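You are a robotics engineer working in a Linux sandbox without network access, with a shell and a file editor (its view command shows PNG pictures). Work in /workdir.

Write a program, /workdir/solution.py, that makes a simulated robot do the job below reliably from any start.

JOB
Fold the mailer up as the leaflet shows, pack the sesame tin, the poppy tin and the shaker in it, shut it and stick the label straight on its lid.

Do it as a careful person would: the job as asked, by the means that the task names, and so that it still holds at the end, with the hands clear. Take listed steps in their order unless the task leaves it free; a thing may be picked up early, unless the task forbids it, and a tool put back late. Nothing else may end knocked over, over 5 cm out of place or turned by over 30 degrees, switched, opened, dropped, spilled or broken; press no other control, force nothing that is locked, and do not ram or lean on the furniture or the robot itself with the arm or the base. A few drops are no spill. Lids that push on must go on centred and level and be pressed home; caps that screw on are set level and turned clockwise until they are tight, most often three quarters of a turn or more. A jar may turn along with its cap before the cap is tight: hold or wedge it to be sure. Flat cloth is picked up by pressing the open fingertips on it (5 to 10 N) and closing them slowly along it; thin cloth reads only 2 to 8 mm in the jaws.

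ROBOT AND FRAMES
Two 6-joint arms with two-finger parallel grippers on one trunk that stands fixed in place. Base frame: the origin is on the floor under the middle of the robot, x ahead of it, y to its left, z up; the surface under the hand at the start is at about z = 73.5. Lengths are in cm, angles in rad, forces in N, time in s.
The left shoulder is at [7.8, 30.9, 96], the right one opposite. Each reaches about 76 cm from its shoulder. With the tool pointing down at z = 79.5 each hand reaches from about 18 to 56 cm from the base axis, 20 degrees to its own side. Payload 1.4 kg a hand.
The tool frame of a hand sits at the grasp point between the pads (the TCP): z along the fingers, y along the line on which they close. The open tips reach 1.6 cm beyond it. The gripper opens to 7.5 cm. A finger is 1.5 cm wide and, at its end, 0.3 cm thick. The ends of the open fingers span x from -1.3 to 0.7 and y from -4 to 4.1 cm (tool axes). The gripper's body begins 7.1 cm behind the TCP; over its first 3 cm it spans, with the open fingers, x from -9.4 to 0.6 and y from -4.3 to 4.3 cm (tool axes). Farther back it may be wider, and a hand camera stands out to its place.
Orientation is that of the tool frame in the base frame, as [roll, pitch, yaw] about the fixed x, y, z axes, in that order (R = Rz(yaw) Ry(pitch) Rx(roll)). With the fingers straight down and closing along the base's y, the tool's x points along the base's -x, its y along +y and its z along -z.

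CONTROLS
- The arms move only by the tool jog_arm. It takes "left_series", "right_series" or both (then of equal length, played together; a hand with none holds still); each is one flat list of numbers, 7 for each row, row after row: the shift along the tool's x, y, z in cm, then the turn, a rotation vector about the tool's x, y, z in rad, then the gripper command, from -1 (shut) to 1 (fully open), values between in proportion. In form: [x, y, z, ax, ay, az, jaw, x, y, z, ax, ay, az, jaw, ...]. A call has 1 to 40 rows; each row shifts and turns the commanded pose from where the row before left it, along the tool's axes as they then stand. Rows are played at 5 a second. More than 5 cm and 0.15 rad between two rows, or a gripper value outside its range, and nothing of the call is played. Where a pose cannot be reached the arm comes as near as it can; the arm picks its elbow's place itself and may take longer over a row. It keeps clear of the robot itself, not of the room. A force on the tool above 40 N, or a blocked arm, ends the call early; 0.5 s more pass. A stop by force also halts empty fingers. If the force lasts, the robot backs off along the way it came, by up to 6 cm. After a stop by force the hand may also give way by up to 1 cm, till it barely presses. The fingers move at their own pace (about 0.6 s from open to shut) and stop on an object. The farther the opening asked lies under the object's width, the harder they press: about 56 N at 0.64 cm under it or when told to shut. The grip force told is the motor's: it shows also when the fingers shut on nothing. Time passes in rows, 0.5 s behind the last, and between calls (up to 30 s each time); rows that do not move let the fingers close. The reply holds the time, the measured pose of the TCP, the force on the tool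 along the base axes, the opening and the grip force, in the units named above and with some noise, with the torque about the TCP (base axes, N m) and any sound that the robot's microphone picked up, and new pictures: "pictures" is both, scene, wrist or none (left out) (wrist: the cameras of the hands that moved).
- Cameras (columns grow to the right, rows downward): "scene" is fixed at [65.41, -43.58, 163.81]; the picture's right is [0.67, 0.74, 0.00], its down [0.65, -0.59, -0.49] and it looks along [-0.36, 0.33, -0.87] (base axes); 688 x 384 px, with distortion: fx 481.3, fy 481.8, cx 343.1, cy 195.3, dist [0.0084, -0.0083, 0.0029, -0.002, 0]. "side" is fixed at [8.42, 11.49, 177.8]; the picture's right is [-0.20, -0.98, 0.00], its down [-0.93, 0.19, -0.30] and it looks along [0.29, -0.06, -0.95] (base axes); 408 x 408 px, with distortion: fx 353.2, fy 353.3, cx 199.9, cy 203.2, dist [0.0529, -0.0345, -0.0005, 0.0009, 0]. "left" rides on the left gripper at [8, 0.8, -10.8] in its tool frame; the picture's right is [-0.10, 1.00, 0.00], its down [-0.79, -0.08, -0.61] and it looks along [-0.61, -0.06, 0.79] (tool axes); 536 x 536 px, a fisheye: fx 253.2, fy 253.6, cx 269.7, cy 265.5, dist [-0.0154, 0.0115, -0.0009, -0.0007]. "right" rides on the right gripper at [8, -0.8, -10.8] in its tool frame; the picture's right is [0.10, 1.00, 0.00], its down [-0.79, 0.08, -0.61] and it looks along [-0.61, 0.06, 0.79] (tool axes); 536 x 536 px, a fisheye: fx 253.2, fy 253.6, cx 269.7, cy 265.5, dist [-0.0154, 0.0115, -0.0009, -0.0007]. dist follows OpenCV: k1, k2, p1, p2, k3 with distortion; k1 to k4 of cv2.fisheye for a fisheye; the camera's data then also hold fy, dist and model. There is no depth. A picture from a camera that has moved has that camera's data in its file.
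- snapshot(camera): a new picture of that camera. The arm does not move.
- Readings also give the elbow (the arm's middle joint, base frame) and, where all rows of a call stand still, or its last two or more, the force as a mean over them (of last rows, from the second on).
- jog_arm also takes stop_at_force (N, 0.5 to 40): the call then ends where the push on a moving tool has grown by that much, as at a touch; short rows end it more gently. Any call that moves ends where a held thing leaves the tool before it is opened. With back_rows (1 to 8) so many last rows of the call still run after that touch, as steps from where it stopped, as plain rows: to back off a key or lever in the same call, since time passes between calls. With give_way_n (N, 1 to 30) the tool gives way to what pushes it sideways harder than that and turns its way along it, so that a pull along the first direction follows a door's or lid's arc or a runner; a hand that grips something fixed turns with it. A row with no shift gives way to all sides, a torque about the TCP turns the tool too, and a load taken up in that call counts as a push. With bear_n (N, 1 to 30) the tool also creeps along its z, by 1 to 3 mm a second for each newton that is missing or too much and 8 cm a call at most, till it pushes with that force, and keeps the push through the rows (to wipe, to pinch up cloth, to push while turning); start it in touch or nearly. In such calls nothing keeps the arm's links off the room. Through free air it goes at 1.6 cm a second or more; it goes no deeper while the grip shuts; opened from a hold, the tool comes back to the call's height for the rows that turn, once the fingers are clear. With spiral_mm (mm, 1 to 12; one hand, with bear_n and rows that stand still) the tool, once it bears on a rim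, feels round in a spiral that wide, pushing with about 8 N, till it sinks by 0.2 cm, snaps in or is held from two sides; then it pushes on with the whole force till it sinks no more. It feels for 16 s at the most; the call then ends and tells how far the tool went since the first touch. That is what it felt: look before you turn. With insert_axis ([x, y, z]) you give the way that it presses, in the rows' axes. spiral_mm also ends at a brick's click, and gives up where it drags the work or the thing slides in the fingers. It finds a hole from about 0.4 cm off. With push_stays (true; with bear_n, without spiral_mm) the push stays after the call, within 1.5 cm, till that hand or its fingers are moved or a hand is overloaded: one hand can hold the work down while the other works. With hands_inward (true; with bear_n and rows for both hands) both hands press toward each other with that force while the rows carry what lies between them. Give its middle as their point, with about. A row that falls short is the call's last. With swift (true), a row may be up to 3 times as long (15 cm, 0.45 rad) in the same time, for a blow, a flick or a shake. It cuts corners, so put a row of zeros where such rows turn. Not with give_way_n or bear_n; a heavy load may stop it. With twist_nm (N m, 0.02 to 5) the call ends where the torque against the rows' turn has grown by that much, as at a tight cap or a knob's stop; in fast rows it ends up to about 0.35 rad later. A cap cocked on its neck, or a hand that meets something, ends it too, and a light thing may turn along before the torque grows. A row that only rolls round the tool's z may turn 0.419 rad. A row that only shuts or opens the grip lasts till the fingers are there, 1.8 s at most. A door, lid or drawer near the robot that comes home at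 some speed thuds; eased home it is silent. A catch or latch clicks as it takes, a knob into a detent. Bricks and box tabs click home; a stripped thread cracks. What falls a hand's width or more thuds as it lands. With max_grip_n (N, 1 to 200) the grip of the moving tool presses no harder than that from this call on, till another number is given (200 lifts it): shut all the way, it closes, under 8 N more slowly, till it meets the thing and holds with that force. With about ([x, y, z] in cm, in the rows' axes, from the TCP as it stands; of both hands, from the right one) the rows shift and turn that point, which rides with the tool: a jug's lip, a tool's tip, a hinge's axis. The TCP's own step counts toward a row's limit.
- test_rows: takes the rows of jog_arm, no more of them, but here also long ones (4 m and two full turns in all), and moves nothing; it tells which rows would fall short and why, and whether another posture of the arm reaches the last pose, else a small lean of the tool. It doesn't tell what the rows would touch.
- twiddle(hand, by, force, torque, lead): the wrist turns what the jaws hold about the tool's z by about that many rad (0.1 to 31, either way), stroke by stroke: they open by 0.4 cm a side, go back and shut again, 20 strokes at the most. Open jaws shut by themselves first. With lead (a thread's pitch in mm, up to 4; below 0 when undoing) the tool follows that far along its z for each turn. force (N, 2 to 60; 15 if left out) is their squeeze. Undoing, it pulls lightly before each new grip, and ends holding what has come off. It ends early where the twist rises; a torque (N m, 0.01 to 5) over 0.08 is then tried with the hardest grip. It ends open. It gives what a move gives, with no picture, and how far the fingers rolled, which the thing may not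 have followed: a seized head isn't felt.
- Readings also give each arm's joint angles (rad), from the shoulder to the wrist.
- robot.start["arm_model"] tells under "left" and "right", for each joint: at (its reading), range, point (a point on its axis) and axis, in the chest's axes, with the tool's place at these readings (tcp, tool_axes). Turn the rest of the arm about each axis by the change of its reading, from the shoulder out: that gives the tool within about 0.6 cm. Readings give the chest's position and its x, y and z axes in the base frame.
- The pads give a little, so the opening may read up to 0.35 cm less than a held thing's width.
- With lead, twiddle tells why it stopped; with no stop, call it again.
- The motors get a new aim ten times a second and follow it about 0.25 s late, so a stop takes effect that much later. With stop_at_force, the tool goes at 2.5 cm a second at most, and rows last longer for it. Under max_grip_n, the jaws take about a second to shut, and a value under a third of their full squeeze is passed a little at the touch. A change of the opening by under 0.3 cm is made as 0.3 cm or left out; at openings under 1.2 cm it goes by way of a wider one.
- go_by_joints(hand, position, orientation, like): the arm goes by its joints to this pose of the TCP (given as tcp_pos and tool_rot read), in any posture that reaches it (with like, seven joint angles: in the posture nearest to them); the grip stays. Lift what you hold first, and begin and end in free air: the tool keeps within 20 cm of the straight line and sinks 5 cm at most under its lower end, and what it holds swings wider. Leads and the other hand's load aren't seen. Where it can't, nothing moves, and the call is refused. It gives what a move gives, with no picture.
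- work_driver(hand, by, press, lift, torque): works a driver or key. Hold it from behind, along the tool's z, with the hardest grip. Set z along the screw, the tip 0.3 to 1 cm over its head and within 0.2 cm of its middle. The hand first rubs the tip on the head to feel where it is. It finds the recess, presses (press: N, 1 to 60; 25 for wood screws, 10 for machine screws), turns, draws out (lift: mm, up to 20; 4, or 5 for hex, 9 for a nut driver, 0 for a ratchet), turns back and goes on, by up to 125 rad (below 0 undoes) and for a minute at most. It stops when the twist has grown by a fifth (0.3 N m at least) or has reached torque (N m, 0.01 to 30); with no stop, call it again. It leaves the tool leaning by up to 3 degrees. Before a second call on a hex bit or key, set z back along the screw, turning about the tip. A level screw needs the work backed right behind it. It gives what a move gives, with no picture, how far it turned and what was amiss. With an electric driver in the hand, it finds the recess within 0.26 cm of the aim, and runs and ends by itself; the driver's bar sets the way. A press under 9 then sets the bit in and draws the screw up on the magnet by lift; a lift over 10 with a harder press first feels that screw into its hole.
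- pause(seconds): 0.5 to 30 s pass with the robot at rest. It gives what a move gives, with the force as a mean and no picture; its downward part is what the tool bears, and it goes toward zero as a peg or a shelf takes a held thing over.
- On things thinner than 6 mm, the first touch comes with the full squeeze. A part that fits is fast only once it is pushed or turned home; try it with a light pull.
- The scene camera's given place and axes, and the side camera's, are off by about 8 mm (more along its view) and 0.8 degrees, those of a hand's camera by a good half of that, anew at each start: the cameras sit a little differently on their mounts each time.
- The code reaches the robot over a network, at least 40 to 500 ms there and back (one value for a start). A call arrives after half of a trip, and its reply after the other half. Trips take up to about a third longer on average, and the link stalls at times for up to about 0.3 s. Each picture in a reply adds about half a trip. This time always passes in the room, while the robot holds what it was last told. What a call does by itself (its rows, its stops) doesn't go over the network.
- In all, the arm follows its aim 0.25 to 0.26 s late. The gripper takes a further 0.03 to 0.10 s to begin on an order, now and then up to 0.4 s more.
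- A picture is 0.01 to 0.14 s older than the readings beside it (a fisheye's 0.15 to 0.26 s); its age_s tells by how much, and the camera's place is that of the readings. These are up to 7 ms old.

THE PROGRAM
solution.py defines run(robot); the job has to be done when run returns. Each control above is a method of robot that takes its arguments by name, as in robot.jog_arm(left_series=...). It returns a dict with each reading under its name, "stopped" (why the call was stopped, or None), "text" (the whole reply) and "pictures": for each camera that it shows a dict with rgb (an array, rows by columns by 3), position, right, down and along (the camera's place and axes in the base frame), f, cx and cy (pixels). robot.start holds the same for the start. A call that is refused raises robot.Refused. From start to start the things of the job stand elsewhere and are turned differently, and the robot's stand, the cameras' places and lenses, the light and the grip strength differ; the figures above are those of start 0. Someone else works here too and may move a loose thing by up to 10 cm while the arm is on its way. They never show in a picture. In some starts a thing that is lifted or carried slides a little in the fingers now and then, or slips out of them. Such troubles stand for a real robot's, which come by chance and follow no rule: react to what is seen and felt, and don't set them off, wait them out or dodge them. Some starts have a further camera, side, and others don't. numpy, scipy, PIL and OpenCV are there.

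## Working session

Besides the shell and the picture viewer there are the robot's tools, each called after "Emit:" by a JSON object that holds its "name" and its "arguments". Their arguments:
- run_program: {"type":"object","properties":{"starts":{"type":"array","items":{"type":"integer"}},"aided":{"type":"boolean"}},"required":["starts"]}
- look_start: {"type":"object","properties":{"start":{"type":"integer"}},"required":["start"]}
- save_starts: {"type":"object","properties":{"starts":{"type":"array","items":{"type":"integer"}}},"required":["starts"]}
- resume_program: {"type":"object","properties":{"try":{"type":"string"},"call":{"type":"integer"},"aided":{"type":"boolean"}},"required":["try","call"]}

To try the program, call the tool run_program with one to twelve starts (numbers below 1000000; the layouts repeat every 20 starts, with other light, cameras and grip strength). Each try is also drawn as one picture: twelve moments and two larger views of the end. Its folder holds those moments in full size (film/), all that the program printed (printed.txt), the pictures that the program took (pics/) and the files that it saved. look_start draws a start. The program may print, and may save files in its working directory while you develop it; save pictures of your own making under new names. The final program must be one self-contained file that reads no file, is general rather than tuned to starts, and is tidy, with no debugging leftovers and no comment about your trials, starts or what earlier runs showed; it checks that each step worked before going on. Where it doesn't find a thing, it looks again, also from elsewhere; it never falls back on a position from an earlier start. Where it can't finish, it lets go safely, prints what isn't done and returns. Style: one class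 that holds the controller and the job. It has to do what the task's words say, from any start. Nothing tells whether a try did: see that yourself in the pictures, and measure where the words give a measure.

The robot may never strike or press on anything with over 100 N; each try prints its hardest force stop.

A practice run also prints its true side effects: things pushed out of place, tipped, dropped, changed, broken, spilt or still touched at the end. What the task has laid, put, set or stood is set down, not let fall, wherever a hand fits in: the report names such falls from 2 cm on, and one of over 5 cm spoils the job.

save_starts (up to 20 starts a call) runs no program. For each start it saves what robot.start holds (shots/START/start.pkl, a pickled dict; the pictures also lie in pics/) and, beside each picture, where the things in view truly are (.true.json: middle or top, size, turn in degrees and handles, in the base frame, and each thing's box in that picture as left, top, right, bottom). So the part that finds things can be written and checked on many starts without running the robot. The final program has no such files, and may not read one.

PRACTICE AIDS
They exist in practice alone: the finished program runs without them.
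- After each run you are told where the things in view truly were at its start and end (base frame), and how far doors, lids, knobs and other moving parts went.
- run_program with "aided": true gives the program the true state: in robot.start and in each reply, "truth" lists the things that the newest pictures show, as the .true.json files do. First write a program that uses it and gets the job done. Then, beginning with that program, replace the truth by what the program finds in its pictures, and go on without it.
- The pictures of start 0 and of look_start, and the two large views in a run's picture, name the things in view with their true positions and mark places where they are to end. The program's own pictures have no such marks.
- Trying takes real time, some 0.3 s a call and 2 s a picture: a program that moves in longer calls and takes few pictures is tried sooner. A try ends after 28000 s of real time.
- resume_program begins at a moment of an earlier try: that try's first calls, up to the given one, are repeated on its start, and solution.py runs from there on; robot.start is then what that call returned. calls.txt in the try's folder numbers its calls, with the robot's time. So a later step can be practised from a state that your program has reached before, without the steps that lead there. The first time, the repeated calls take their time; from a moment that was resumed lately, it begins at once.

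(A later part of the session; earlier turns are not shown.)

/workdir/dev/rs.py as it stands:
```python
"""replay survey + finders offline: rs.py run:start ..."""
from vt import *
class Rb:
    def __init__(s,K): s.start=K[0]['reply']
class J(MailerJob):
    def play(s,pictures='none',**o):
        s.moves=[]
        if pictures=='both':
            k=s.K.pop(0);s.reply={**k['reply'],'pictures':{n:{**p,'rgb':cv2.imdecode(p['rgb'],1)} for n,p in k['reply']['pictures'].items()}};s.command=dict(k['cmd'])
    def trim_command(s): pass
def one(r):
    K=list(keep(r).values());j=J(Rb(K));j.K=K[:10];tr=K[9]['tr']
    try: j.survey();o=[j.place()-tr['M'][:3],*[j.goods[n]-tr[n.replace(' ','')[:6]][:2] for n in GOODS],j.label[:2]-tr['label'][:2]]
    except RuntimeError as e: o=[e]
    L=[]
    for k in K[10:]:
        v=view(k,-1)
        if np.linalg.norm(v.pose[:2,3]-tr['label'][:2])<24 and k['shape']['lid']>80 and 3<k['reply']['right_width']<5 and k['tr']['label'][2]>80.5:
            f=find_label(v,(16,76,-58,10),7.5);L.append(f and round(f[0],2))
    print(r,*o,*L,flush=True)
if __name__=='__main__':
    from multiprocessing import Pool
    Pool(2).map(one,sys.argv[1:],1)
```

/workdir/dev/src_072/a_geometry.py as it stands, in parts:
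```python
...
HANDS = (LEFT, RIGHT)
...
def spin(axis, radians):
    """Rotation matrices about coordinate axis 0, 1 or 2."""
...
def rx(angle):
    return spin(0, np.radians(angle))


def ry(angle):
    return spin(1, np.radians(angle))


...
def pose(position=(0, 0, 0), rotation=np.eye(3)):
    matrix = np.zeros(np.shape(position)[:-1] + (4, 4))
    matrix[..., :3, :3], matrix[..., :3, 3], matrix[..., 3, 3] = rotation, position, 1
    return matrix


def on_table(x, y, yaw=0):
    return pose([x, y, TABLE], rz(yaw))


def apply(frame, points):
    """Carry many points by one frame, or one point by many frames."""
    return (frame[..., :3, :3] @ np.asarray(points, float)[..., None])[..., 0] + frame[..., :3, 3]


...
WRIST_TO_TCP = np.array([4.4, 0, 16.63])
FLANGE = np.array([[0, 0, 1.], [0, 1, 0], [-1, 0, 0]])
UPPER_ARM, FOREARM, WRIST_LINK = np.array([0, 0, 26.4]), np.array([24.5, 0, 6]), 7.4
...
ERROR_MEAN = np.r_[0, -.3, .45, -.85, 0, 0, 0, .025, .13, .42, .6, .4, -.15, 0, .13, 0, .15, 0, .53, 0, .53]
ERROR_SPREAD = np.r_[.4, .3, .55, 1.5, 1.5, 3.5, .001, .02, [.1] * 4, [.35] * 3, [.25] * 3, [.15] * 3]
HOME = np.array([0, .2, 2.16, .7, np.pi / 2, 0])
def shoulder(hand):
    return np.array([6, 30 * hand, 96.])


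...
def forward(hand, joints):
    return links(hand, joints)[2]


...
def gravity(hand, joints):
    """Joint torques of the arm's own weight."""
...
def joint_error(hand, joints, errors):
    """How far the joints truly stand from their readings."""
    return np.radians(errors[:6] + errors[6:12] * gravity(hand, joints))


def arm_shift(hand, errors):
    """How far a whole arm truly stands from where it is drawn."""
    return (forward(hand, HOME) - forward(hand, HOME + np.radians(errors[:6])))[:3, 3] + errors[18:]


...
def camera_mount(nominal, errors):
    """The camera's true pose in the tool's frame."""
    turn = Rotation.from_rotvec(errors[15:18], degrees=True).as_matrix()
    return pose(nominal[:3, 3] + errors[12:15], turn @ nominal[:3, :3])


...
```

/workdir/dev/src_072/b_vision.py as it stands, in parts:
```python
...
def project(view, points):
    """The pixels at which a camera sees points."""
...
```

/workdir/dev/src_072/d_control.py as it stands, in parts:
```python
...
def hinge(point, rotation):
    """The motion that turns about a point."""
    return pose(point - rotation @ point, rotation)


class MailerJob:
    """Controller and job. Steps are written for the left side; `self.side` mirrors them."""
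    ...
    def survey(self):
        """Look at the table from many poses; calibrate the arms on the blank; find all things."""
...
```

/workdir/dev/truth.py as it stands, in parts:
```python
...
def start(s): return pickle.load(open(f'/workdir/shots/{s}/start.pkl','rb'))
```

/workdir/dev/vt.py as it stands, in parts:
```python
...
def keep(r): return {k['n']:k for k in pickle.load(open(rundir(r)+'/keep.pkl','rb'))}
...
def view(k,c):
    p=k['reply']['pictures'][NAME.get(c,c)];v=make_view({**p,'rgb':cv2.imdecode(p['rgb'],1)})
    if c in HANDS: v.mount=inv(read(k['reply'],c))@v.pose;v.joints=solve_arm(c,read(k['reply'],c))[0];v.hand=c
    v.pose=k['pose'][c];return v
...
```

```bash
cd /workdir/dev; cat src/d_control.py; cat vt.py
```

```text
def finger(width, side=1):
    """The tip of one finger in the tool's frame, with the jaws open by `width`."""
    return np.array([0, side * width / 2, TIP[2]])


def hinge(point, rotation):
    """The motion that turns about a point."""
    return pose(point - rotation @ point, rotation)


class MailerJob:
    """Controller and job. Steps are written for the left side; `self.side` mirrors them."""

    def __init__(self, robot):
        self.robot = robot
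        self.reply = robot.start
        self.errors = dict.fromkeys(HANDS, ERROR_MEAN)
        self.command = {hand: self.reading(hand) for hand in HANDS}
        self.lag, self.trims = dict.fromkeys(HANDS, np.zeros(6)), 0
        self.goal, self.moves = {}, []
        self.rest_goals()
        self.side, self.frame = 1, on_table(0, 0)
        self.rehearsal = None
        self.attempt = 0
        self.shape, self.loose, self.felt = dict(FLAT), {}, set()
        self.clicks = 0
        self.scene_pose = None
        self.views = {}
        self.goods, self.packed, self.trail = {}, {}, []
        self.label, self.leaflet, self.table = None, None, None

    # ------------------------------------------------------------ readings

    def reading(self, hand):
        rotation = Rotation.from_euler("xyz", self.reply[NAME[hand] + "_tool_rot"])
        return pose(self.reply[NAME[hand] + "_tcp_pos"], rotation.as_matrix())

    def true_pose(self, hand):
        """Where a tool truly is: its reading, with the arm's errors and its give under load."""
        joints = solve_arm(hand, self.reading(hand))[0]
        strain = solve_arm(hand, self.command[hand])[0] - joints
        give = FLEX * (strain - np.clip(strain, -STICTION, STICTION))
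        return true_tool(hand, joints - give, self.errors[hand])

    def opening(self, hand):
        return self.reply[NAME[hand * self.side] + "_width"]

    def miss(self, hand):
        """How far a hand's contact point has stayed from its goal, along u, v and z."""
        if self.rehearsal is not None:
            return np.zeros(3)
        goal = self.goal[hand * self.side]
        offset = apply(self.true_pose(hand * self.side), goal.contact) - apply(goal.tool, goal.contact)
        return offset @ self.frame[:3, :3] * [1, self.side, 1]

    def angle(self, panel):
        return self.shape[panel, self.side]

    def holds(self, condition):
        """In a rehearsal, all goes as hoped."""
        return condition or self.rehearsal is not None

    def require(self, condition, trouble):
        if not self.holds(condition):
            raise RuntimeError(trouble)

    def feel(self, creases, condition, trouble):
        """Note that creases were felt to fold; if they weren't, the action has failed."""
        self.require(condition, trouble)
        if self.rehearsal is None:
            self.felt.update(creases)

    # ------------------------------------------------------------ moving

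    def rest_goals(self):
        """Drop all queued moves and take the hands' present poses as their goals."""
        for hand in HANDS:
            width = self.reply[NAME[hand] + "_width"]
            if self.reply[NAME[hand] + "_grasp_force"] > 3:
                width = max(0, width - 1.5)
            self.goal[hand] = SimpleNamespace(tool=self.true_pose(hand), width=width,
                                              force=np.zeros(3), contact=TIP, speed=3)
        self.reached, self.moves = dict(self.goal), []

    def to(self, hand, point=None, rotation=None, width=None, force=(0, 0, 0), contact=None,
           speed=3, together=False):
        """Queue a move that brings the tool's `contact` point to `point`, pushing with `force`.

        What is left out stays as it was, but for the force. The speed is in cm per row.
        """
        hand *= self.side
        last, mirror = self.goal[hand], np.diag([1., self.side, 1])
        axes = self.frame[:3, :3] @ mirror
        contact = last.contact if contact is None else mirror @ contact
        rotation = last.tool[:3, :3] if rotation is None else axes @ rotation @ mirror
        point = apply(last.tool, contact) if point is None else axes @ point + self.frame[:3, 3]
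        self.goal[hand] = SimpleNamespace(
            tool=pose(point - rotation @ contact, rotation), force=axes @ force, contact=contact,
            width=last.width if width is None else width, speed=speed)
        if not together:
            self.moves.append({})
        self.moves[-1][hand] = self.goal[hand]

    def both(self, *arguments, **options):
        """Queue a move of the left hand and its mirror image for the right one."""
        for together in (False, True):
            self.to(LEFT, *arguments, together=together, **options)
            self.side = -self.side

    def wait(self, rows):
        self.moves += [{} for _ in range(rows)]

    def jaws(self, hand, width):
        self.wait(1)
        self.to(hand, width=width)
        self.wait(3)

    def take_rows(self, stride=1):
        """Cut the queued moves into rows, each with a goal for every hand that takes part."""
        hands = {hand for move in self.moves for hand in move} or HANDS
        now, rows = {hand: self.reached[hand] for hand in hands}, []
        for move in self.moves:
            count = 1
            for hand, end in move.items():
                start = now[hand]
                path = apply(end.tool, end.contact) - apply(start.tool, end.contact)
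                turn = rotvec(start.tool[:3, :3].T @ end.tool[:3, :3])
                count = max(count, np.linalg.norm(path) / end.speed, np.linalg.norm(turn) / .12,
                            np.linalg.norm(end.force - start.force) / min(7, 8 * end.speed),
                            abs(end.width - start.width) / 2.5)
            for share in np.linspace(0, 1, int(np.ceil(count / stride - 1e-6)) + 1)[1:]:
                rows.append({**now, **{hand: SimpleNamespace(
                    tool=blend(now[hand].tool, end.tool, share, end.contact), contact=end.contact,
                    width=now[hand].width * (1 - share) + end.width * share, speed=3,
                    force=now[hand].force * (1 - share) + end.force * share)
                    for hand, end in move.items()}})
            now.update(move)
        self.moves = []
        return rows

    def joint_commands(self, hand, goals, shift=np.eye(4)):
        """True joint angles for goals, and what the soft, offset joints must be told for them."""
        tools = pose(-arm_shift(hand, self.errors[hand])) @ shift @ np.array([goal.tool for goal in goals])
        joints, room = solve_arm(hand, tools)
        points = apply(tools, [goal.contact for goal in goals])
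        load = torques(hand, *links(hand, joints)[:2], points,
                       np.array([goal.force for goal in goals]) @ shift[:3, :3].T)
        offset = load / STIFFNESS * (1 + FLEX) - joint_error(hand, joints, self.errors[hand])
        return joints, joints + offset, room

    def encode(self, hand, goals):
        """The rows of jog_arm for a hand's goals."""
        joints, commands, _ = self.joint_commands(hand, [self.reached[hand]] + goals)
        series = []
        for goal, step, command in zip(goals, np.diff(joints, axis=0), commands[1:]):
            self.lag[hand] = np.clip(self.lag[hand] + 1.5 * step, -STICTION, STICTION)
            command = np.clip(command + .7 * self.lag[hand], JOINT_RANGE[0] + .02, JOINT_RANGE[1] - .02)
            target = forward(hand, command)
            change = np.linalg.solve(self.command[hand], target)
            series.append([*change[:3, 3], *rotvec(change[:3, :3]), min(1, goal.width / 3.75 - 1)])
            self.command[hand], self.reached[hand] = target, goal
        return np.round(series, 5)

    def send(self, series, **options):
        swift = any(np.linalg.norm(rows[:, :3], axis=1).max() > 4.99
                    or np.linalg.norm(rows[:, 3:6], axis=1).max() > .149 for rows in series.values())
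        self.reply = self.robot.jog_arm(
            **{NAME[hand] + "_series": rows.ravel().tolist() for hand, rows in series.items()},
            **options, **({"swift": True} if swift else {}))
        self.clicks += self.reply["text"].count("click")

    def play(self, pictures="none", **options):
        """Carry out the queued moves."""
        if self.rehearsal is not None:
            self.rehearsal.rows += self.take_rows(stride=4)
            self.note_card()
            self.reached = dict(self.goal)
            return
        rows = self.take_rows()
        while rows:
            batch, before = rows[:40], dict(self.command)
            try:
                self.send({hand: self.encode(hand, [row[hand] for row in batch]) for hand in batch[0]},
                          pictures=pictures if len(rows) <= 40 else "none", **options)
            except self.robot.Refused as refusal:
                self.command = before
                self.rest_goals()
                raise RuntimeError(f"a move was refused: {refusal}") from None
            text, goals = self.reply["text"], dict(self.goal)
            if self.trail:
                self.trail += [row[LEFT] for row in batch if LEFT in row]
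            if "left the tool" in text:
                # Card that yields in the jaws is reported like this; the move goes on.
                done = max(1, min(len(rows), int(re.search(r"in row (\d+)", text)[1])) - 1)
                self.regain_command()
                self.goal, self.moves = goals, [{**goals, **row} for row in rows[done:]]
                rows = self.take_rows()
            elif self.reply["stopped"] or "out of reach" in text:
                trouble = self.reply["stopped"] or "a pose was out of reach"
                self.regain_command()
                raise RuntimeError(trouble)
            else:
                rows = rows[40:]

    def regain_command(self):
        """Learn the commanded poses anew: a stop sets them to the measured ones."""
        for hand in HANDS * 3:
            if not self.reply["stopped"]:
                jaw = min(1, self.reached[hand].width / 3.75 - 1)
                rows = np.array([[0, 0, step, 0, 0, 0, jaw] for step in (-.5, -.5, -.5, .5, .5, .5)])
                self.send({hand: rows}, stop_at_force=.5)
        self.command, self.trims = {hand: self.reading(hand) for hand in HANDS}, 1
        self.rest_goals()

    def trim_command(self):
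        """With both hands in free air, refine the commanded poses, which the robot doesn't tell."""
        self.trims += 1
        if self.trims <= 12:
            for hand in HANDS:
                settled = forward(hand, solve_arm(hand, self.reading(hand))[0] + .7 * self.lag[hand])
                gap = np.linalg.norm(settled[:3, 3] - self.command[hand][:3, 3])
                self.command[hand] = blend(self.command[hand], settled, .8 if gap > .7 else 1 / (self.trims + 1))

    def let_go(self):
        """Take what is carried back the way it came, open the jaws and draw the hands away."""
        self.rest_goals()
        if self.trail:
            passed = cKDTree([goal.tool[:3, 3] for goal in self.trail]).query(self.goal[LEFT].tool[:3, 3])[1]
            self.moves = [{LEFT: goal} for goal in self.trail[passed::-1]]
            self.goal[LEFT], self.trail = self.trail[0], []
            with suppress(RuntimeError):
                self.play()
        side, frame = self.side, self.frame
        self.side, self.frame = 1, np.eye(4)
        for hand in HANDS:
            self.to(hand, width=min(7.5, self.opening(hand) + 2), contact=TIP, together=hand == RIGHT)
        self.wait(3)
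        for hand in HANDS:
            tool = self.goal[hand].tool
            x, y, z = apply(tool, -np.clip(TABLE + 17 - tool[2, 3], 2, 10) * Z)
            self.to(hand, [max(x, 27), y, z])
            self.to(hand, [max(x, 30), y + hand * np.clip(18 - hand * (y - self.shape["y"]), 0, 14), z],
                    blend(tool, pose(rotation=aim(0, 10)), .4)[:3, :3])
        self.side, self.frame = side, frame
        with suppress(RuntimeError):
            self.play(max_grip_n=200)

    # ------------------------------------------------------------ looking

    def photograph(self):
        """Finish the queued moves and take pictures with both hands and the scene camera."""
        self.moves.append(dict(self.goal))
        self.wait(2)
        self.play(pictures="both")
        if self.rehearsal is not None:
            return
        self.views = {}
        for name, picture in self.reply["pictures"].items():
            if name in NAME.values():
                hand = LEFT if name == "left" else RIGHT
                view = self.views[hand] = make_view(picture)
                view.mount = np.linalg.solve(self.reading(hand), view.pose)
                view.pose = self.true_pose(hand) @ camera_mount(view.mount, self.errors[hand])
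            elif name == "scene":
                view = self.views[name] = make_view(picture)
                view.pose = view.pose if self.scene_pose is None else self.scene_pose

    def place(self):
        return np.array([self.shape[key] for key in PLACE])

    def set_place(self, place):
        self.shape = {**self.shape, **dict(zip(PLACE, place))}
        self.frame = on_table(*place)

    def stand_back(self, height=14):
        """Queue the move to where both hands see the whole mailer."""
        x, y, _ = self.place()
        self.frame = on_table(np.clip(x - 3, 33, 42), np.clip(y, -6, 16))
        self.both([0, 20, height], aim(0, np.interp(x, [30, 42], [-3, 20])), 7, contact=TIP)
        self.set_place(self.place())

    def keep_away(self, hand, v=24, **options):
        """Queue the move that takes an idle hand out of the mailer's way."""
        self.to(hand, [-2, v * hand, 15], aim(-self.shape["yaw"] * self.side, 5), 7, contact=TIP, **options)

    def search_blank(self, views):
        """The flat blank's shape, with no idea of its place beforehand."""
        spread = dict(x=4, y=4, yaw=12)
        fits = []
        for y in (-12, 0, 12):
            for yaw in (-35, 0, 35):
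                guess = search_shape(views, {**FLAT, "x": 32, "y": y, "yaw": yaw}, spread)
                fits.append((coverage(views, guess), guess))
        return max(fits, key=lambda fit: fit[0])[1]

    def fit_loosely(self, view, shape):
        """Fit the flat blank in all six degrees of freedom, for a camera that isn't calibrated."""
        guess = search_shape([view], shape, dict(x=1.5, y=1.5, yaw=5))
        fit = refine_shape([view], guess, dict(x=3, y=3, yaw=8, z=1, roll=2, tilt=2), shape)
        return fit.shape if fit.points > 60 and fit.share > .75 else None

    def survey(self):
        """Look at the table from many poses; calibrate the arms on the blank; find all things."""
        self.set_place((32, 0, 0))
        self.stand_back(17)
        self.photograph()
        shape = self.search_blank([self.views[hand] for hand in HANDS])
        self.frame = on_table(np.clip(shape["x"], 32, 34.5), np.clip(shape["y"], -3, 3))
        shots, views = [], []
        for point, heading, pitch, lean in (
                ((0, 13, 12), 0, -22, 0), ((3, 13, 13), 0, 5, -35), ((9, 15, 14), 0, 32, 0),
                ((9, 14, 13), 80, -30, 0), ((14, 25, 14), 0, 12, 0), ((3, 24, 15), -20, 0, 15),
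                ((6, 13, 13), -90, 0, 0), ((3, 13, 12), -90, 32, 0), ((1, 20, 15), 0, 0, 0)):
            self.both(point, aim(heading, pitch, lean), 7)
            self.photograph()
            self.trim_command()
            for hand in HANDS:
                view = self.views[hand]
                views.append(view)
                seen = self.fit_loosely(view, shape)
                joints = solve_arm(hand, self.reading(hand))[0]
                view.hand, view.joints = hand, joints
                if seen:
                    index = match_outline(view, seen, 3)[0]
                    index = index[np.linspace(0, len(index) - 1, 16).astype(int)]
                    shots.append(SimpleNamespace(
                        hand=hand, joints=joints, mount=view.mount,
                        view=view, points=RIM[index] + CARD * Z,
                        pixels=project(view, rim_points(seen, view.pose[:3, 3])[index])))
        self.require(all(sum(shot.hand == hand for shot in shots) >= 5 for hand in HANDS),
                     "the blank wasn't seen well enough")
        errors, place, misfit = calibrate(shots, shape)
        self.require(np.percentile(misfit, 80) < 2.5, "the pictures of the blank disagree")
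        self.errors = errors
        self.set_place(place)
        self.rest_goals()
        for view in views:
            error = errors[view.hand]
            view.pose = true_tool(view.hand, view.joints, error) @ camera_mount(view.mount, error)
        scene = self.views["scene"]
        seen = self.fit_loosely(scene, self.shape)
        if seen:
            self.scene_pose = panel_frames(self.shape)[0] @ np.linalg.solve(panel_frames(seen)[0], scene.pose)
        self.table = map_table(views)
        self.leaflet = find_leaflet(self.table)
        self.find_goods([view for view in views if view.hand == LEFT], GOODS)
        self.find_feeder([view for view in views if view.hand == RIGHT])
        self.require(len(self.goods) == len(GOODS) and self.label is not None, "not all things were found")

    def find_goods(self, views, names):
        """Update the places of containers on the table; give the names of those that were seen."""
        seen = []
        for name in names:
            score, x, y = max(find_container(view, name, (16, 82, -30, 64)) for view in views)
            if score > .45:
                self.goods[name] = np.array([x, y])
                seen.append(name)
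        return seen

    def find_feeder(self, views):
        """Update the place of the label on its feeder; tell whether it was seen."""
        found = [find_label(view, (16, 76, -58, 10), FEEDER[1, 2]) for view in views]
        found = [label for label in found if label]
        if found:
            self.label = np.array(min(found)[1:])
        return bool(found)

    def search(self, hand, point, finder, trouble):
        """Look for a thing with a hand at a point and, if need be, from places around it."""
        for offset in ((0, 0, 0), (-2, 6, 7), (-2, -6, 7)):
            self.to(hand, np.add(point, offset))
            self.photograph()
            self.to(hand, point)
            if self.rehearsal is not None or finder([self.views[hand]]):
                return
        raise RuntimeError(trouble)

    def measure(self, spread, guesses=({},)):
        """Fit the mailer's place and the creases named in `spread` to the newest pictures."""
        views = [view for name, view in self.views.items() if name in HANDS or self.scene_pose is not None]
        spread = {"x": 2.5, "y": 2.5, "yaw": 8, **spread}
        fits = []
        for guess in guesses:
            expected = {**self.shape, **guess}
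            for start in (expected, search_shape(views, expected, spread)):
                fit = refine_shape(views, start, spread, expected)
                fits.append((coverage(views, fit.shape) - 30 * len(fits), fit))
        return max(fits, key=lambda fit: fit[0])[1]

    def gauge(self, angle, *guesses):
        """Measure an angle while the hands stay where they are; the first guess is hoped for."""
        self.shape = {**self.shape, **guesses[0]}
        self.photograph()
        if self.rehearsal is None:
            self.shape = self.measure({angle: 10}, guesses).shape
            self.set_place(self.place())
        return self.shape[angle]

    def confirm(self, follow=False, creases=()):
        """Check that the mailer lies as it did; with `follow`, take up its small shifts."""
        self.photograph()
        if self.rehearsal is None:
            fit = self.measure(dict.fromkeys(creases, 8))
            self.require(fit.points > 50 and fit.share > .45, "the mailer doesn't lie as it should")
            place = np.array([fit.shape[key] for key in PLACE])
            moved = np.linalg.norm((place - self.place()) * [1, 1, .15])
            if follow or moved > 1.5:
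                self.shape = fit.shape
                self.set_place(place)
            self.require(moved < (3 if follow else 1.5), "the mailer has moved")

    def look(self, changed=None, likely=True):
        """Stand back and measure the mailer. `changed` holds crease angles that are hoped for."""
        changed = changed or {}
        spread = {**self.loose, **dict.fromkeys(changed, 15), **dict.fromkeys(self.felt, .3)}
        self.loose = dict.fromkeys(spread, 4)
        halfway = {key: (self.shape[key] + angle) / 2 for key, angle in changed.items()}
        guesses = [changed, halfway, {}][::1 if likely else -1] if changed else [{}]
        for height in (14, 18, 16):
            self.stand_back(height)
            if not self.guarded("stand back", self.photograph):
                continue
            self.trim_command()
            fit = self.measure(spread, guesses)
            if fit.points > 80 and fit.share > .7:
                self.shape = fit.shape
                self.set_place(self.place())
                self.find_goods([self.views[LEFT]], list(self.goods))
                return
            x, y, yaw = self.place()
            guesses = [{**guess, "x": x + dx, "y": y + dy, "yaw": yaw + turn} for guess in guesses[:3]
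                       for dx, dy, turn in ((0, 0, 0), (0, 0, 30), (0, 0, -30), (7, 0, 0), (-7, 0, 0))]
        raise RuntimeError("the mailer wasn't recognised")

    # ------------------------------------------------------------ planning

    def rehearse(self, action, *arguments):
        """Go through an action in thought; give the hands' goals and the card's outlines."""
        saved = dict(self.goal), dict(self.reached), self.moves, dict(self.shape), self.frame, self.side
        script = self.rehearsal = SimpleNamespace(rows=[], card=[], frame=self.frame)
        self.moves = []
        self.stand_back()
        self.reached, self.moves, self.frame = dict(self.goal), [], script.frame
        action(*arguments)
        self.play()
        self.goal, self.reached, self.moves, self.shape, self.frame, self.side = saved
        self.rehearsal = None
        return script

    def note_card(self, motion=np.eye(4)):
        """In a rehearsal, record where the card is by now."""
        if self.rehearsal is not None:
            self.rehearsal.card.append(apply(motion, rim_points(self.shape)[::3]))

    def margins(self, script, shift=np.eye(4)):
        """What a rehearsed action, shifted, has to spare (cm) toward each limit; and its sweep."""
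        balls = [(apply(shift, np.concatenate(script.card)), 0.)]
        spare = []
        for hand in HANDS:
            goals = [row[hand] for row in script.rows if hand in row]
            if goals:
                joints, commands, room = self.joint_commands(hand, goals, shift)
                widths = np.array([goal.width for goal in goals])
                centres, radii = arm_balls(hand, joints, widths)
                balls.append((centres + arm_shift(hand, self.errors[hand]), radii))
                centres, radii = arm_balls(hand, commands, widths)
                room = np.minimum(room, solve_arm(hand, forward(hand, commands))[1])
                spare += [15 * room.min(), min((box_distance(centres, box) - radii).min() for box in TRUNK)]
        to_feeder = np.linalg.inv(on_table(*self.label))
        to_board = np.linalg.inv(self.leaflet @ pose(rotation=ry(LEAFLET_LEAN)))
        board = np.array([[0, -LEAFLET_HALF, -20], [30, LEAFLET_HALF, 30]])
        for centres, radii in balls:
            spare += [(box_distance(apply(to_feeder, centres), FEEDER) - radii).min() - .5,
                      (box_distance(apply(to_board, centres), board) - radii).min() + .5]
        return np.array(spare), balls

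    def crowding(self, script, shift=np.eye(4), room=2):
        """Zero if a rehearsed action has `room` to spare everywhere, else the more the tighter it is."""
        return np.sum(np.maximum(room - self.margins(script, shift)[0], 0) ** 2)

    def best_place(self, script, usual):
        """The place near the usual one where the mailer leaves most room for an action."""
        def cost(place, carried=True):
            shift = on_table(*place) @ np.linalg.inv(script.frame)
            edge = apply(on_table(*place), [[[-DEPTH - 1, v, 0] for v in (-WIDTH, WIDTH)]])
            return (self.crowding(script, shift) + carried * self.crowding(arrival, shift, .5)
                    + .004 * np.sum(((place - usual) * [1, .7, .4]) ** 2)
                    + 2 * (1 - is_bare(self.table, edge).max()))

        arrival, best = self.rehearse(self.carry, [self.place()]), np.array(usual, float)
        lowest = cost(best)
        steps = [sign * np.array(step) for sign in (1, -1)
                 for step in ((1, 0, 0), (0, 1, 0), (0, 0, 3), (0, 1, 3), (0, 1, -3), (1, 1, 0), (1, -1, 0))]
        for stride in (4, 2, 1, .5):
            while True:
                value, index = min((cost(best + stride * step), index) for index, step in enumerate(steps))
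                if value > lowest - .01:
                    break
                best, lowest = best + stride * steps[index], value
        return lowest, self.place() if cost(self.place(), False) < lowest + 1 else best

"""offline helpers"""
import pickle,glob,time,sys,os
exec(''.join(open(f).read() for f in sorted(glob.glob('/workdir/dev/src/*.py')))+open('/workdir/dev/harness.py').read())
np.set_printoptions(precision=2,suppress=True,linewidth=200)
inv=np.linalg.inv
def rundir(r): return sorted(glob.glob(f'/workdir/runs/{r}') or glob.glob(f'/workdir/runs/{r}*'))[0] if ':' not in r else '/workdir/runs/%s_start%s'%tuple(r.split(':'))
def keep(r): return {k['n']:k for k in pickle.load(open(rundir(r)+'/keep.pkl','rb'))}
def mem(r): return {n:pickle.loads(m) for n,m in pickle.load(open(rundir(r)+'/mem.pkl','rb')).items()}
def read(r,h): return pose(r[NAME[h]+'_tcp_pos'],Rotation.from_euler('xyz',r[NAME[h]+'_tool_rot']).as_matrix())
def view(k,c):
    p=k['reply']['pictures'][NAME.get(c,c)];v=make_view({**p,'rgb':cv2.imdecode(p['rgb'],1)})
    if c in HANDS: v.mount=inv(read(k['reply'],c))@v.pose;v.joints=solve_arm(c,read(k['reply'],c))[0];v.hand=c
    v.pose=k['pose'][c];return v
def draw(v,shape=None,S=400,cls=False,c=None):
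    im=np.ascontiguousarray(v.rgb.clip(0,255).astype('u1')[...,::-1]) if not cls else cv2.cvtColor((v.card*100+128).astype('u1'),cv2.COLOR_GRAY2BGR)
    o=np.zeros(2);n=536
    if not v.fisheye: n=260;o=np.clip(project(v,np.array([*(c if c is not None else [shape['x']+3,shape['y']]),78])).astype(int)-130,0,[688-n,384-n]);im=im[o[1]:o[1]+n,o[0]:o[0]+n]
    im=cv2.resize(im,(S,S),interpolation=cv2.INTER_AREA if S<n else cv2.INTER_CUBIC);f=lambda p:np.rint(((p-o+.5)*S/n-.5)*16).astype('i4')
    if shape:
        px=project(v,rim_points(shape,v.pose[:3,3]));cv2.polylines(im,np.split(f(px),RIM_STARTS),True,(0,255,255),1,cv2.LINE_AA,4)
        i,nn,off,_=match_outline(v,shape,3)
        for p in f(px[i]+nn*off[:,None]): cv2.circle(im,tuple(map(int,p)),24,(0,200,0),-1,cv2.LINE_AA,4)
    return im
def sheet(ims,n=3,f='/workdir/dev/v.png'):
    ims=list(ims);n=min(n,len(ims));ims+=[ims[0]*0]*(-len(ims)%n);cv2.imwrite(f,np.vstack([np.hstack(ims[i:i+n]) for i in range(0,len(ims),n)]))
if __name__=='__main__':
    # vt.py run[:start] 12l 12R 14s ... (capital = with model)
    ims=[]
    for a in sys.argv[1:]:
        if a[-1].isdigit(): K=keep(a);continue
        k=K[int(a[:-1])];sh=k.get('fit',k['shape']);im=draw(view(k,{'l':1,'r':-1,'s':'scene'}[a[-1].lower()]),sh if a[-1].isupper() else None,int(os.environ.get('S',400)),c=[sh['x']+3,sh['y']]);cv2.putText(im,a,(4,16),0,.5,(0,255,255),1);ims.append(im)
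    sheet(ims,int(os.environ.get('C',3)))
```

```bash
cd /workdir/dev; cat > t31.py <<'E'
"""collect survey shots for many runs"""
from vt import *
import rs
def one(r):
    K=list(keep(r).values());j=rs.J(rs.Rb(K));j.K=K[:10];out={}
    old=calibrate
    def cal(shots,shape):
        res=old(shots,shape);out['shots']=shots;out['shape']=shape;out['res']=res;raise KeyError
    MailerJob.survey.__globals__['calibrate']=cal
    try: j.survey()
    except KeyError: pass
    MailerJob.survey.__globals__['calibrate']=old
    for s in out['shots']:
        v=s.view;s.view=SimpleNamespace(**{k:x for k,x in vars(v).items() if not(isinstance(x,np.ndarray) and x.size>100)})
    out['true']=K[9]['tr']['M']
    print(r,out['res'][1]-out['true'][:3],out['res'][2].round(1),flush=True)
    return r,out
if __name__=='__main__':
    from multiprocessing import Pool
    R=[d.split('/')[-1].replace('_start',':') for p in ('072','068') for d in sorted(glob.glob(f'/workdir/runs/{p}_*'))]
    pickle.dump(dict(Pool(2).map(one,R,1)),open('shots.pkl','wb'))
E
nproc; OMP_NUM_THREADS=1 python3 t31.py; cat src/b_vision.py | sed -n '1,60p'
```

```text
2
072:82 [ 0.09 -0.1  -0.29] [0.5 0.8 0.5 0.8 0.3 0.6 0.4 0.9 0.4 0.5 0.5 0.5 0.7 0.9 0.5 1.5 0.4 0.9]
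072:83 [-0.05  0.21 -0.16] [0.6 1.4 0.9 0.7 2.7 0.8 1.6 0.9 2.3 0.4 1.5 0.6 1.3 1.1 0.4 1.4]
072:84 [ 0.07  0.02 -0.09] [0.6 0.9 0.2 0.6 0.7 0.2 0.7 0.4 0.4 0.5 0.4 0.3 0.6 0.3 0.6 0.5 0.4 0.7]
072:86 [-0.   -0.02 -0.09] [0.8 0.9 0.9 1.4 0.4 0.5 0.5 0.7 0.5 0.5 0.3 0.2 0.4 0.5 0.7 1.7 0.3 0.6]
072:87 [ 0.08 -0.01  0.63] [1.5 1.1 1.4 0.9 2.  0.8 1.  0.7 1.1 0.6 1.1 0.5 1.2 0.5 1.4 1.2 1.3 0.7]
072:88 [-0.11  0.03 -0.1 ] [0.8 1.6 0.4 0.5 0.7 0.4 0.4 0.3 0.6 0.6 0.4 0.3 0.9 0.6 0.7 0.4 0.6 0.8]
072:89 [-0.11 -0.06  0.01] [0.5 1.  0.6 0.5 0.6 0.6 0.7 0.8 0.6 0.8 0.6 0.6 0.7 0.7 0.5 0.5 0.3 1. ]
072:90 [ 0.02 -0.13  0.33] [0.7 0.8 0.7 0.7 0.5 1.2 0.4 0.5 0.6 1.2 0.4 1.4 0.5 0.7 0.8 0.8 0.6 1. ]
072:91 [-0.08 -0.09 -0.31] [0.9 1.7 0.8 1.1 0.8 1.6 0.5 1.2 0.6 1.  0.5 1.1 0.5 1.1 0.8 2.  0.6 1.3]
072:92 [-0.02  0.04  0.63] [0.5 0.9 0.6 1.  0.8 1.1 0.6 0.9 0.9 0.9 0.7 0.6 0.7 0.6 0.6 1.1 0.9 1.1]
072:97 [-0.02 -0.05  0.52] [0.5 1.1 0.5 0.3 0.2 0.7 0.5 0.2 0.6 0.6 0.6 0.7 0.4 0.6 0.6 0.6 0.7 0.8]
072:94 [-0.18 -0.19  0.36] [1.  1.  0.6 1.6 2.2 0.7 0.4 1.5 1.5 0.6 1.7 0.6 1.4 0.5 0.7 2.1 1.2 0.7]
068:35 [-0.08 -0.02 -0.23] [0.7 0.9 0.4 0.8 0.7 1.6 0.5 1.4 0.9 2.6 0.5 1.  0.5 0.8 0.7 1.4 0.8 1. ]
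068:43 [0.1  0.14 0.08] [0.6 1.3 1.  1.  0.9 1.4 1.  2.5 0.4 1.  0.6 1.2 0.5 0.9]
068:60 [ 0.04 -0.11  0.37] [0.7 1.  0.6 0.5 0.6 0.3 0.6 0.5 0.6 0.5 0.4 0.4 0.5 0.4 0.7 0.3 0.5 0.5]
068:61 [-0.05  0.11  0.31] [1.  1.  0.5 0.4 0.8 0.5 0.6 0.3 0.7 0.6 0.3 0.4 0.7 0.3 0.6 0.7 0.5 0.8]
068:62 [ 0.07 -0.11 -0.21] [0.4 0.5 0.4 1.  0.4 0.7 0.4 1.1 0.5 0.6 0.6 0.3 0.6 0.8 0.5 1.8 0.3 0.6]
068:63 [-0.04  0.18 -0.18] [0.7 1.3 1.2 1.  2.7 0.9 1.8 1.  2.4 0.4 1.6 0.6 1.3 1.2 0.6 0.8]
068:65 [ 0.02  0.   -0.03] [0.5 1.1 1.  0.6 0.4 0.8 0.8 0.5 0.5 0.6 0.5 0.5 0.8 0.5 1.  0.5 0.3 0.7]
068:70 [-0.02 -0.16  0.38] [0.5 0.8 0.7 0.6 0.5 1.3 0.4 0.4 0.6 1.2 0.5 1.3 0.6 0.8 0.8 0.7 0.4 0.9]
068:71 [-0.03 -0.05 -0.26] [0.8 1.4 0.7 1.1 0.8 1.8 0.5 1.2 0.6 0.9 0.5 1.  0.6 1.1 0.9 1.9 0.4 1.5]
068:73 [-0.01 -0.05 -0.28] [0.5 0.9 0.4 1.1 1.1 1.1 0.4 0.8 0.6 0.7 0.8 0.7 0.7 0.5 0.3 1.4 0.6 0.8]
068:78 [-0.08  0.02 -0.33] [0.4 0.8 0.7 0.9 0.3 1.1 0.6 0.8 0.7 1.  0.3 0.5 0.4 0.7 0.6 1.4 0.3 0.8]
068:79 [ 0.04  0.07 -0.13] [0.8 0.9 0.9 0.8 1.2 0.3 0.9 0.4 0.9 0.5 0.5 0.4 0.7 0.4 1.  0.8 1.1 0.8]
# ---------------------------------------------------------------- pictures

def make_view(picture):
    """A picture with its camera and its colours, measured against the blue of the table."""
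    axes = Rotation.from_matrix(np.c_[picture["right"], picture["down"], picture["along"]])
    view = SimpleNamespace(
        pose=pose(picture["position"], axes.as_matrix()), dist=np.array(picture["dist"]),
        focal=np.array([picture["f"], picture["fy"]]), fisheye=picture["model"] == "fisheye",
        centre=np.array([picture["cx"], picture["cy"]]),
        rgb=cv2.GaussianBlur(np.asarray(picture["rgb"], "f4"), (0, 0), .8) + 4)
    red, green, blue = np.moveaxis(np.log(view.rgb), 2, 0)
    magenta, warmth, value = red + blue - 2 * green, red - blue, view.rgb.max(2)
    # The table is the bluest large area, whatever the camera's colour cast.
    plain = (abs(magenta) < .16) & (value > 45) & (value < 245)
    table = plain & (warmth < np.percentile(warmth[plain], 4) + .13)
    usual = [np.median(channel[table]) for channel in (magenta, warmth, value)]
    view.magenta, view.warmth, view.light = magenta - usual[0], warmth - usual[1], value / usual[2]
    off_blue = view.warmth - 1.4 * view.magenta
    grey = (off_blue > .15) & (view.magenta < .25) & ((off_blue < .42) | (view.light < .5))
    hidden = cv2.morphologyEx((grey | (view.light < .25)).astype("u1"), cv2.MORPH_OPEN, disc(2))
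    # 1 on card, -1 on what lies behind it, 0 where the robot may be in the way.
    view.card = np.clip((view.magenta - .19) / .12, -1, 1) * (1 - cv2.dilate(hidden, disc(1)))
    view.coarse = cv2.blur(view.card, (3, 3))[1::3, 1::3].copy()
    return view


def disc(radius):
    return cv2.getStructuringElement(cv2.MORPH_ELLIPSE, (2 * radius + 1,) * 2)


def project(view, points):
    """The pixels at which a camera sees points."""
    x, y, z = np.moveaxis((points - view.pose[:3, 3]) @ view.pose[:3, :3], -1, 0)
    k = view.dist
    if view.fisheye:
        radius = np.hypot(x, y) + 1e-9
        angle = np.minimum(np.arctan2(radius, z), 2)
        gain = angle * np.polyval([*k[3::-1], 1], angle ** 2) / radius
        x, y = x * gain, y * gain
    else:
        x, y = x / z, y / z
        square = x * x + y * y
        gain = np.polyval([k[4], k[1], k[0], 1], square) + 2 * k[2] * y + 2 * k[3] * x
        x, y = x * gain + k[3] * square, y * gain + k[2] * square
    return np.stack([x, y], -1) * view.focal + view.centre


def pick(image, pixels):
    """An image's values on a 2-D array of pixels; zero outside of it."""
    return cv2.remap(np.asarray(image, "f4"), pixels.astype("f4"), None, cv2.INTER_LINEAR)


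def silhouette(pixels, size):
    """The mask that the panels cover, given the pixels of their outline points."""
    mask = np.zeros(size, "u1")
    for outline in np.split(np.rint(pixels * 16).astype("i4"), RIM_STARTS):
        cv2.fillPoly(mask, [outline], 1, shift=4)
    return mask
```

```bash
cd /workdir/dev; cat > t32.py <<'E'
from vt import *
S=pickle.load(open('shots.pkl','rb'))
def model(hand,q,e,x,kind):
    g=gravity(hand,q);dq=joint_error(hand,q,e);T=np.eye(4)
    if kind=='play': dq=dq+np.radians(x[:6])*np.tanh(g/np.array([1,.3,.3,.05,.05,.05]))*[0,1,1,1,1,1]
    if kind=='gain': dq=dq+np.radians(x[:6])*(q-HOME)
    if kind=='tilt': T=hinge(shoulder(hand),rx(x[0])@ry(x[1]))
    if kind=='shift': T=pose(x[:3])
    if kind=='bend': dq=dq+np.radians(x[:6])*g*[0,.3,.3,1,1,1]
    if kind=='off': dq=dq+np.radians(x[:6]*3)
    return T@pose(arm_shift(hand,e))@forward(hand,q+dq)
def fit(r,hand,kind,skip=None):
    o=S[r];shots=[s for s in o['shots'] if s.hand==hand];blank=on_table(*o['true'][:3]);q=np.array([s.joints for s in shots])
    def mis(v):
        e=ERROR_MEAN+ERROR_SPREAD*v[:21];x=v[21:]
        if kind=='cam': e=e+np.r_[np.zeros(12),x,0,0,0]
        tools=model(hand,q,e,x,kind)@camera_mount(shots[0].mount,e)
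        for s,t in zip(shots,tools): s.view.pose=t
        return np.array([(project(s.view,apply(blank,s.points))-s.pixels).ravel() for s in shots])
    v=least_squares(lambda v:np.r_[.5*mis(v).ravel(),v],np.zeros(27),method='lm',xtol=1e-4)
    return v.x,mis(v.x).std(1),2*v.cost
if __name__=='__main__':
  for r in ('072:83','072:91','072:94','068:35','072:87','072:84'):
    for h in HANDS:
        print(r,h,*['%s %d'%(k,fit(r,h,k)[2]) for k in ('none','play','gain','tilt','shift','bend','off','cam')])
E
OMP_NUM_THREADS=1 python3 t32.py
```

```text
072:83 1 none 72 play 64 gain 62 tilt 72 shift 71 bend 70 off 68 cam 62
072:83 -1 none 225 play 222 gain 200 tilt 194 shift 222 bend 218 off 218 cam 212
072:91 1 none 60 play 51 gain 46 tilt 60 shift 57 bend 58 off 55 cam 52
072:91 -1 none 159 play 157 gain 144 tilt 135 shift 155 bend 157 off 152 cam 156
072:94 1 none 176 play 171 gain 159 tilt 156 shift 168 bend 170 off 165 cam 162
072:94 -1 none 114 play 103 gain 98 tilt 98 shift 111 bend 110 off 99 cam 111
068:35 1 none 59 play 52 gain 49 tilt 46 shift 55 bend 56 off 45 cam 53
068:35 -1 none 169 play 162 gain 144 tilt 164 shift 162 bend 162 off 156 cam 162
072:87 1 none 175 play 169 gain 152 tilt 168 shift 175 bend 169 off 162 cam 173
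072:87 -1 none 58 play 52 gain 49 tilt 57 shift 57 bend 57 off 53 cam 56
072:84 1 none 43 play 36 gain 35 tilt 42 shift 42 bend 42 off 39 cam 35
072:84 -1 none 32 play 28 gain 28 tilt 29 shift 31 bend 31 off 29 cam 25
```

```bash
cd /workdir/dev; python3 - <<'E'
import pickle
s=pickle.load(open('/workdir/shots/3/start.pkl','rb'))
import pprint
pprint.pprint(s['arm_model']['right'],width=200)
E
cat > t33.py <<'E'
from t32 import *
import t32
def fw(hand,joints,k,R):
    q=np.moveaxis(joints,-1,0);I=np.eye(3)
    turns=[spin(2,-hand*q[0])@(R if k==0 else I)]
    for i,(axis,angle) in enumerate(((1,q[1]),(1,q[2]-np.pi/2),(1,q[3]),(2,hand*(q[4]-np.pi/2)),(0,-hand*q[5])),1):
        turns.append(turns[-1]@spin(axis,angle)@(R if k==i else I))
    o=[shoulder(hand)+turns[0]@np.zeros(3)]
    for turn,link in zip(turns,(2*X,UPPER_ARM,FOREARM,WRIST_LINK*X,np.zeros(3))): o.append(o[-1]+turn@link)
    tool=turns[5]@FLANGE
    return pose(o[5]+tool@WRIST_TO_TCP,tool)
def model(hand,q,e,x,kind):
    return pose(arm_shift(hand,e)+x[3:])@fw(hand,q+joint_error(hand,q,e),kind,Rotation.from_rotvec(2*x[:3],degrees=True).as_matrix())
t32.model=model
for r,h in (('072:83',-1),('072:91',-1),('072:94',1),('068:35',-1),('072:87',1),('072:84',1)):
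    print(r,h,*['%s %d %s'%(k,f[2],(2*f[0][21:24]).round(1)) for k in range(5) for f in [fit(r,h,k)]])
E
OMP_NUM_THREADS=1 python3 t33.py
```

```text
{'at': [0.57875, 0.34435, 0.0, 1.54497, 1.24425, 1.56277, 0.57805],
 'axis': [[0.0, 0.0, 1.0], [-0.547, 0.8371, 0.0], [0.0, 0.0, 0.0], [-0.547, 0.8371, 0.0], [-0.547, 0.8371, 0.0], [-0.8371, -0.547, -0.0081], [0.0024, 0.0111, -0.9999]],
 'point': [[6.0, -30.0, -4.09], [7.67, -28.9, 0.0], [7.67, -28.9, 0.0], [15.13, -24.03, 24.85], [36.19, -10.27, 22.88], [39.54, -8.08, 15.51], [36.25, -10.2, 11.95]],
 'range': [[-2.58309, 3.01942], [-1.53589, 2.05949], [0.0, 0.0], [0.03491, 3.05433], [-1.53589, 1.53589], [0.03491, 3.10669], [-2.05949, 2.05949]],
 'slides': [False, False, False, False, False, False, False],
 'tcp': [31.88, -10.06, -1.16],
 'tool_axes': [[-1.0, -0.0008, -0.0024], [-0.0008, 0.9999, 0.0111], [0.0024, 0.0111, -0.9999]]}
072:83 -1 0 203 [-1.4 -0.7  0.6] 1 215 [-0.6 -0.7 -0.7] 2 204 [-0.9  2.  -0.3] 3 211 [-0.9  2.  -0.7] 4 221 [ 0.2  0.3 -0.6]
072:91 -1 0 143 [-0.9 -1.1 -0.1] 1 146 [ 0.3 -1.4 -0.3] 2 150 [-0.4  0.5  0.1] 3 153 [0.2 1.  0.2] 4 154 [0.3 0.2 0.9]
072:94 1 0 158 [ 0.8 -1.  -0.2] 1 160 [ 0.  -1.2  0.6] 2 163 [ 0.4 -0.3 -0.1] 3 166 [ 0.1  1.4 -0.5] 4 165 [ 2.1 -0.1 -1.1]
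068:35 -1 0 159 [-0.1  0.3  0.6] 1 150 [0.4 0.6 1. ] 2 158 [-0.2  0.1  0.2] 3 152 [-0.2 -3.1  1.1] 4 162 [0.4 0.  0.3]
072:87 1 0 165 [-0.2  0.7 -1.1] 1 170 [-0.3  0.8 -0.4] 2 169 [ 0.1 -0.2 -0.4] 3 167 [ 0.3 -1.2  1.1] 4 168 [0.4 0.6 1.6]
072:84 1 0 41 [-0.  -0.2 -0.3] 1 41 [-0.2 -0.2  0.1] 2 40 [ 0.1  0.7 -0.2] 3 40 [-0.  -0.5  1.2] 4 37 [-0.3  0.5  1.1]
```

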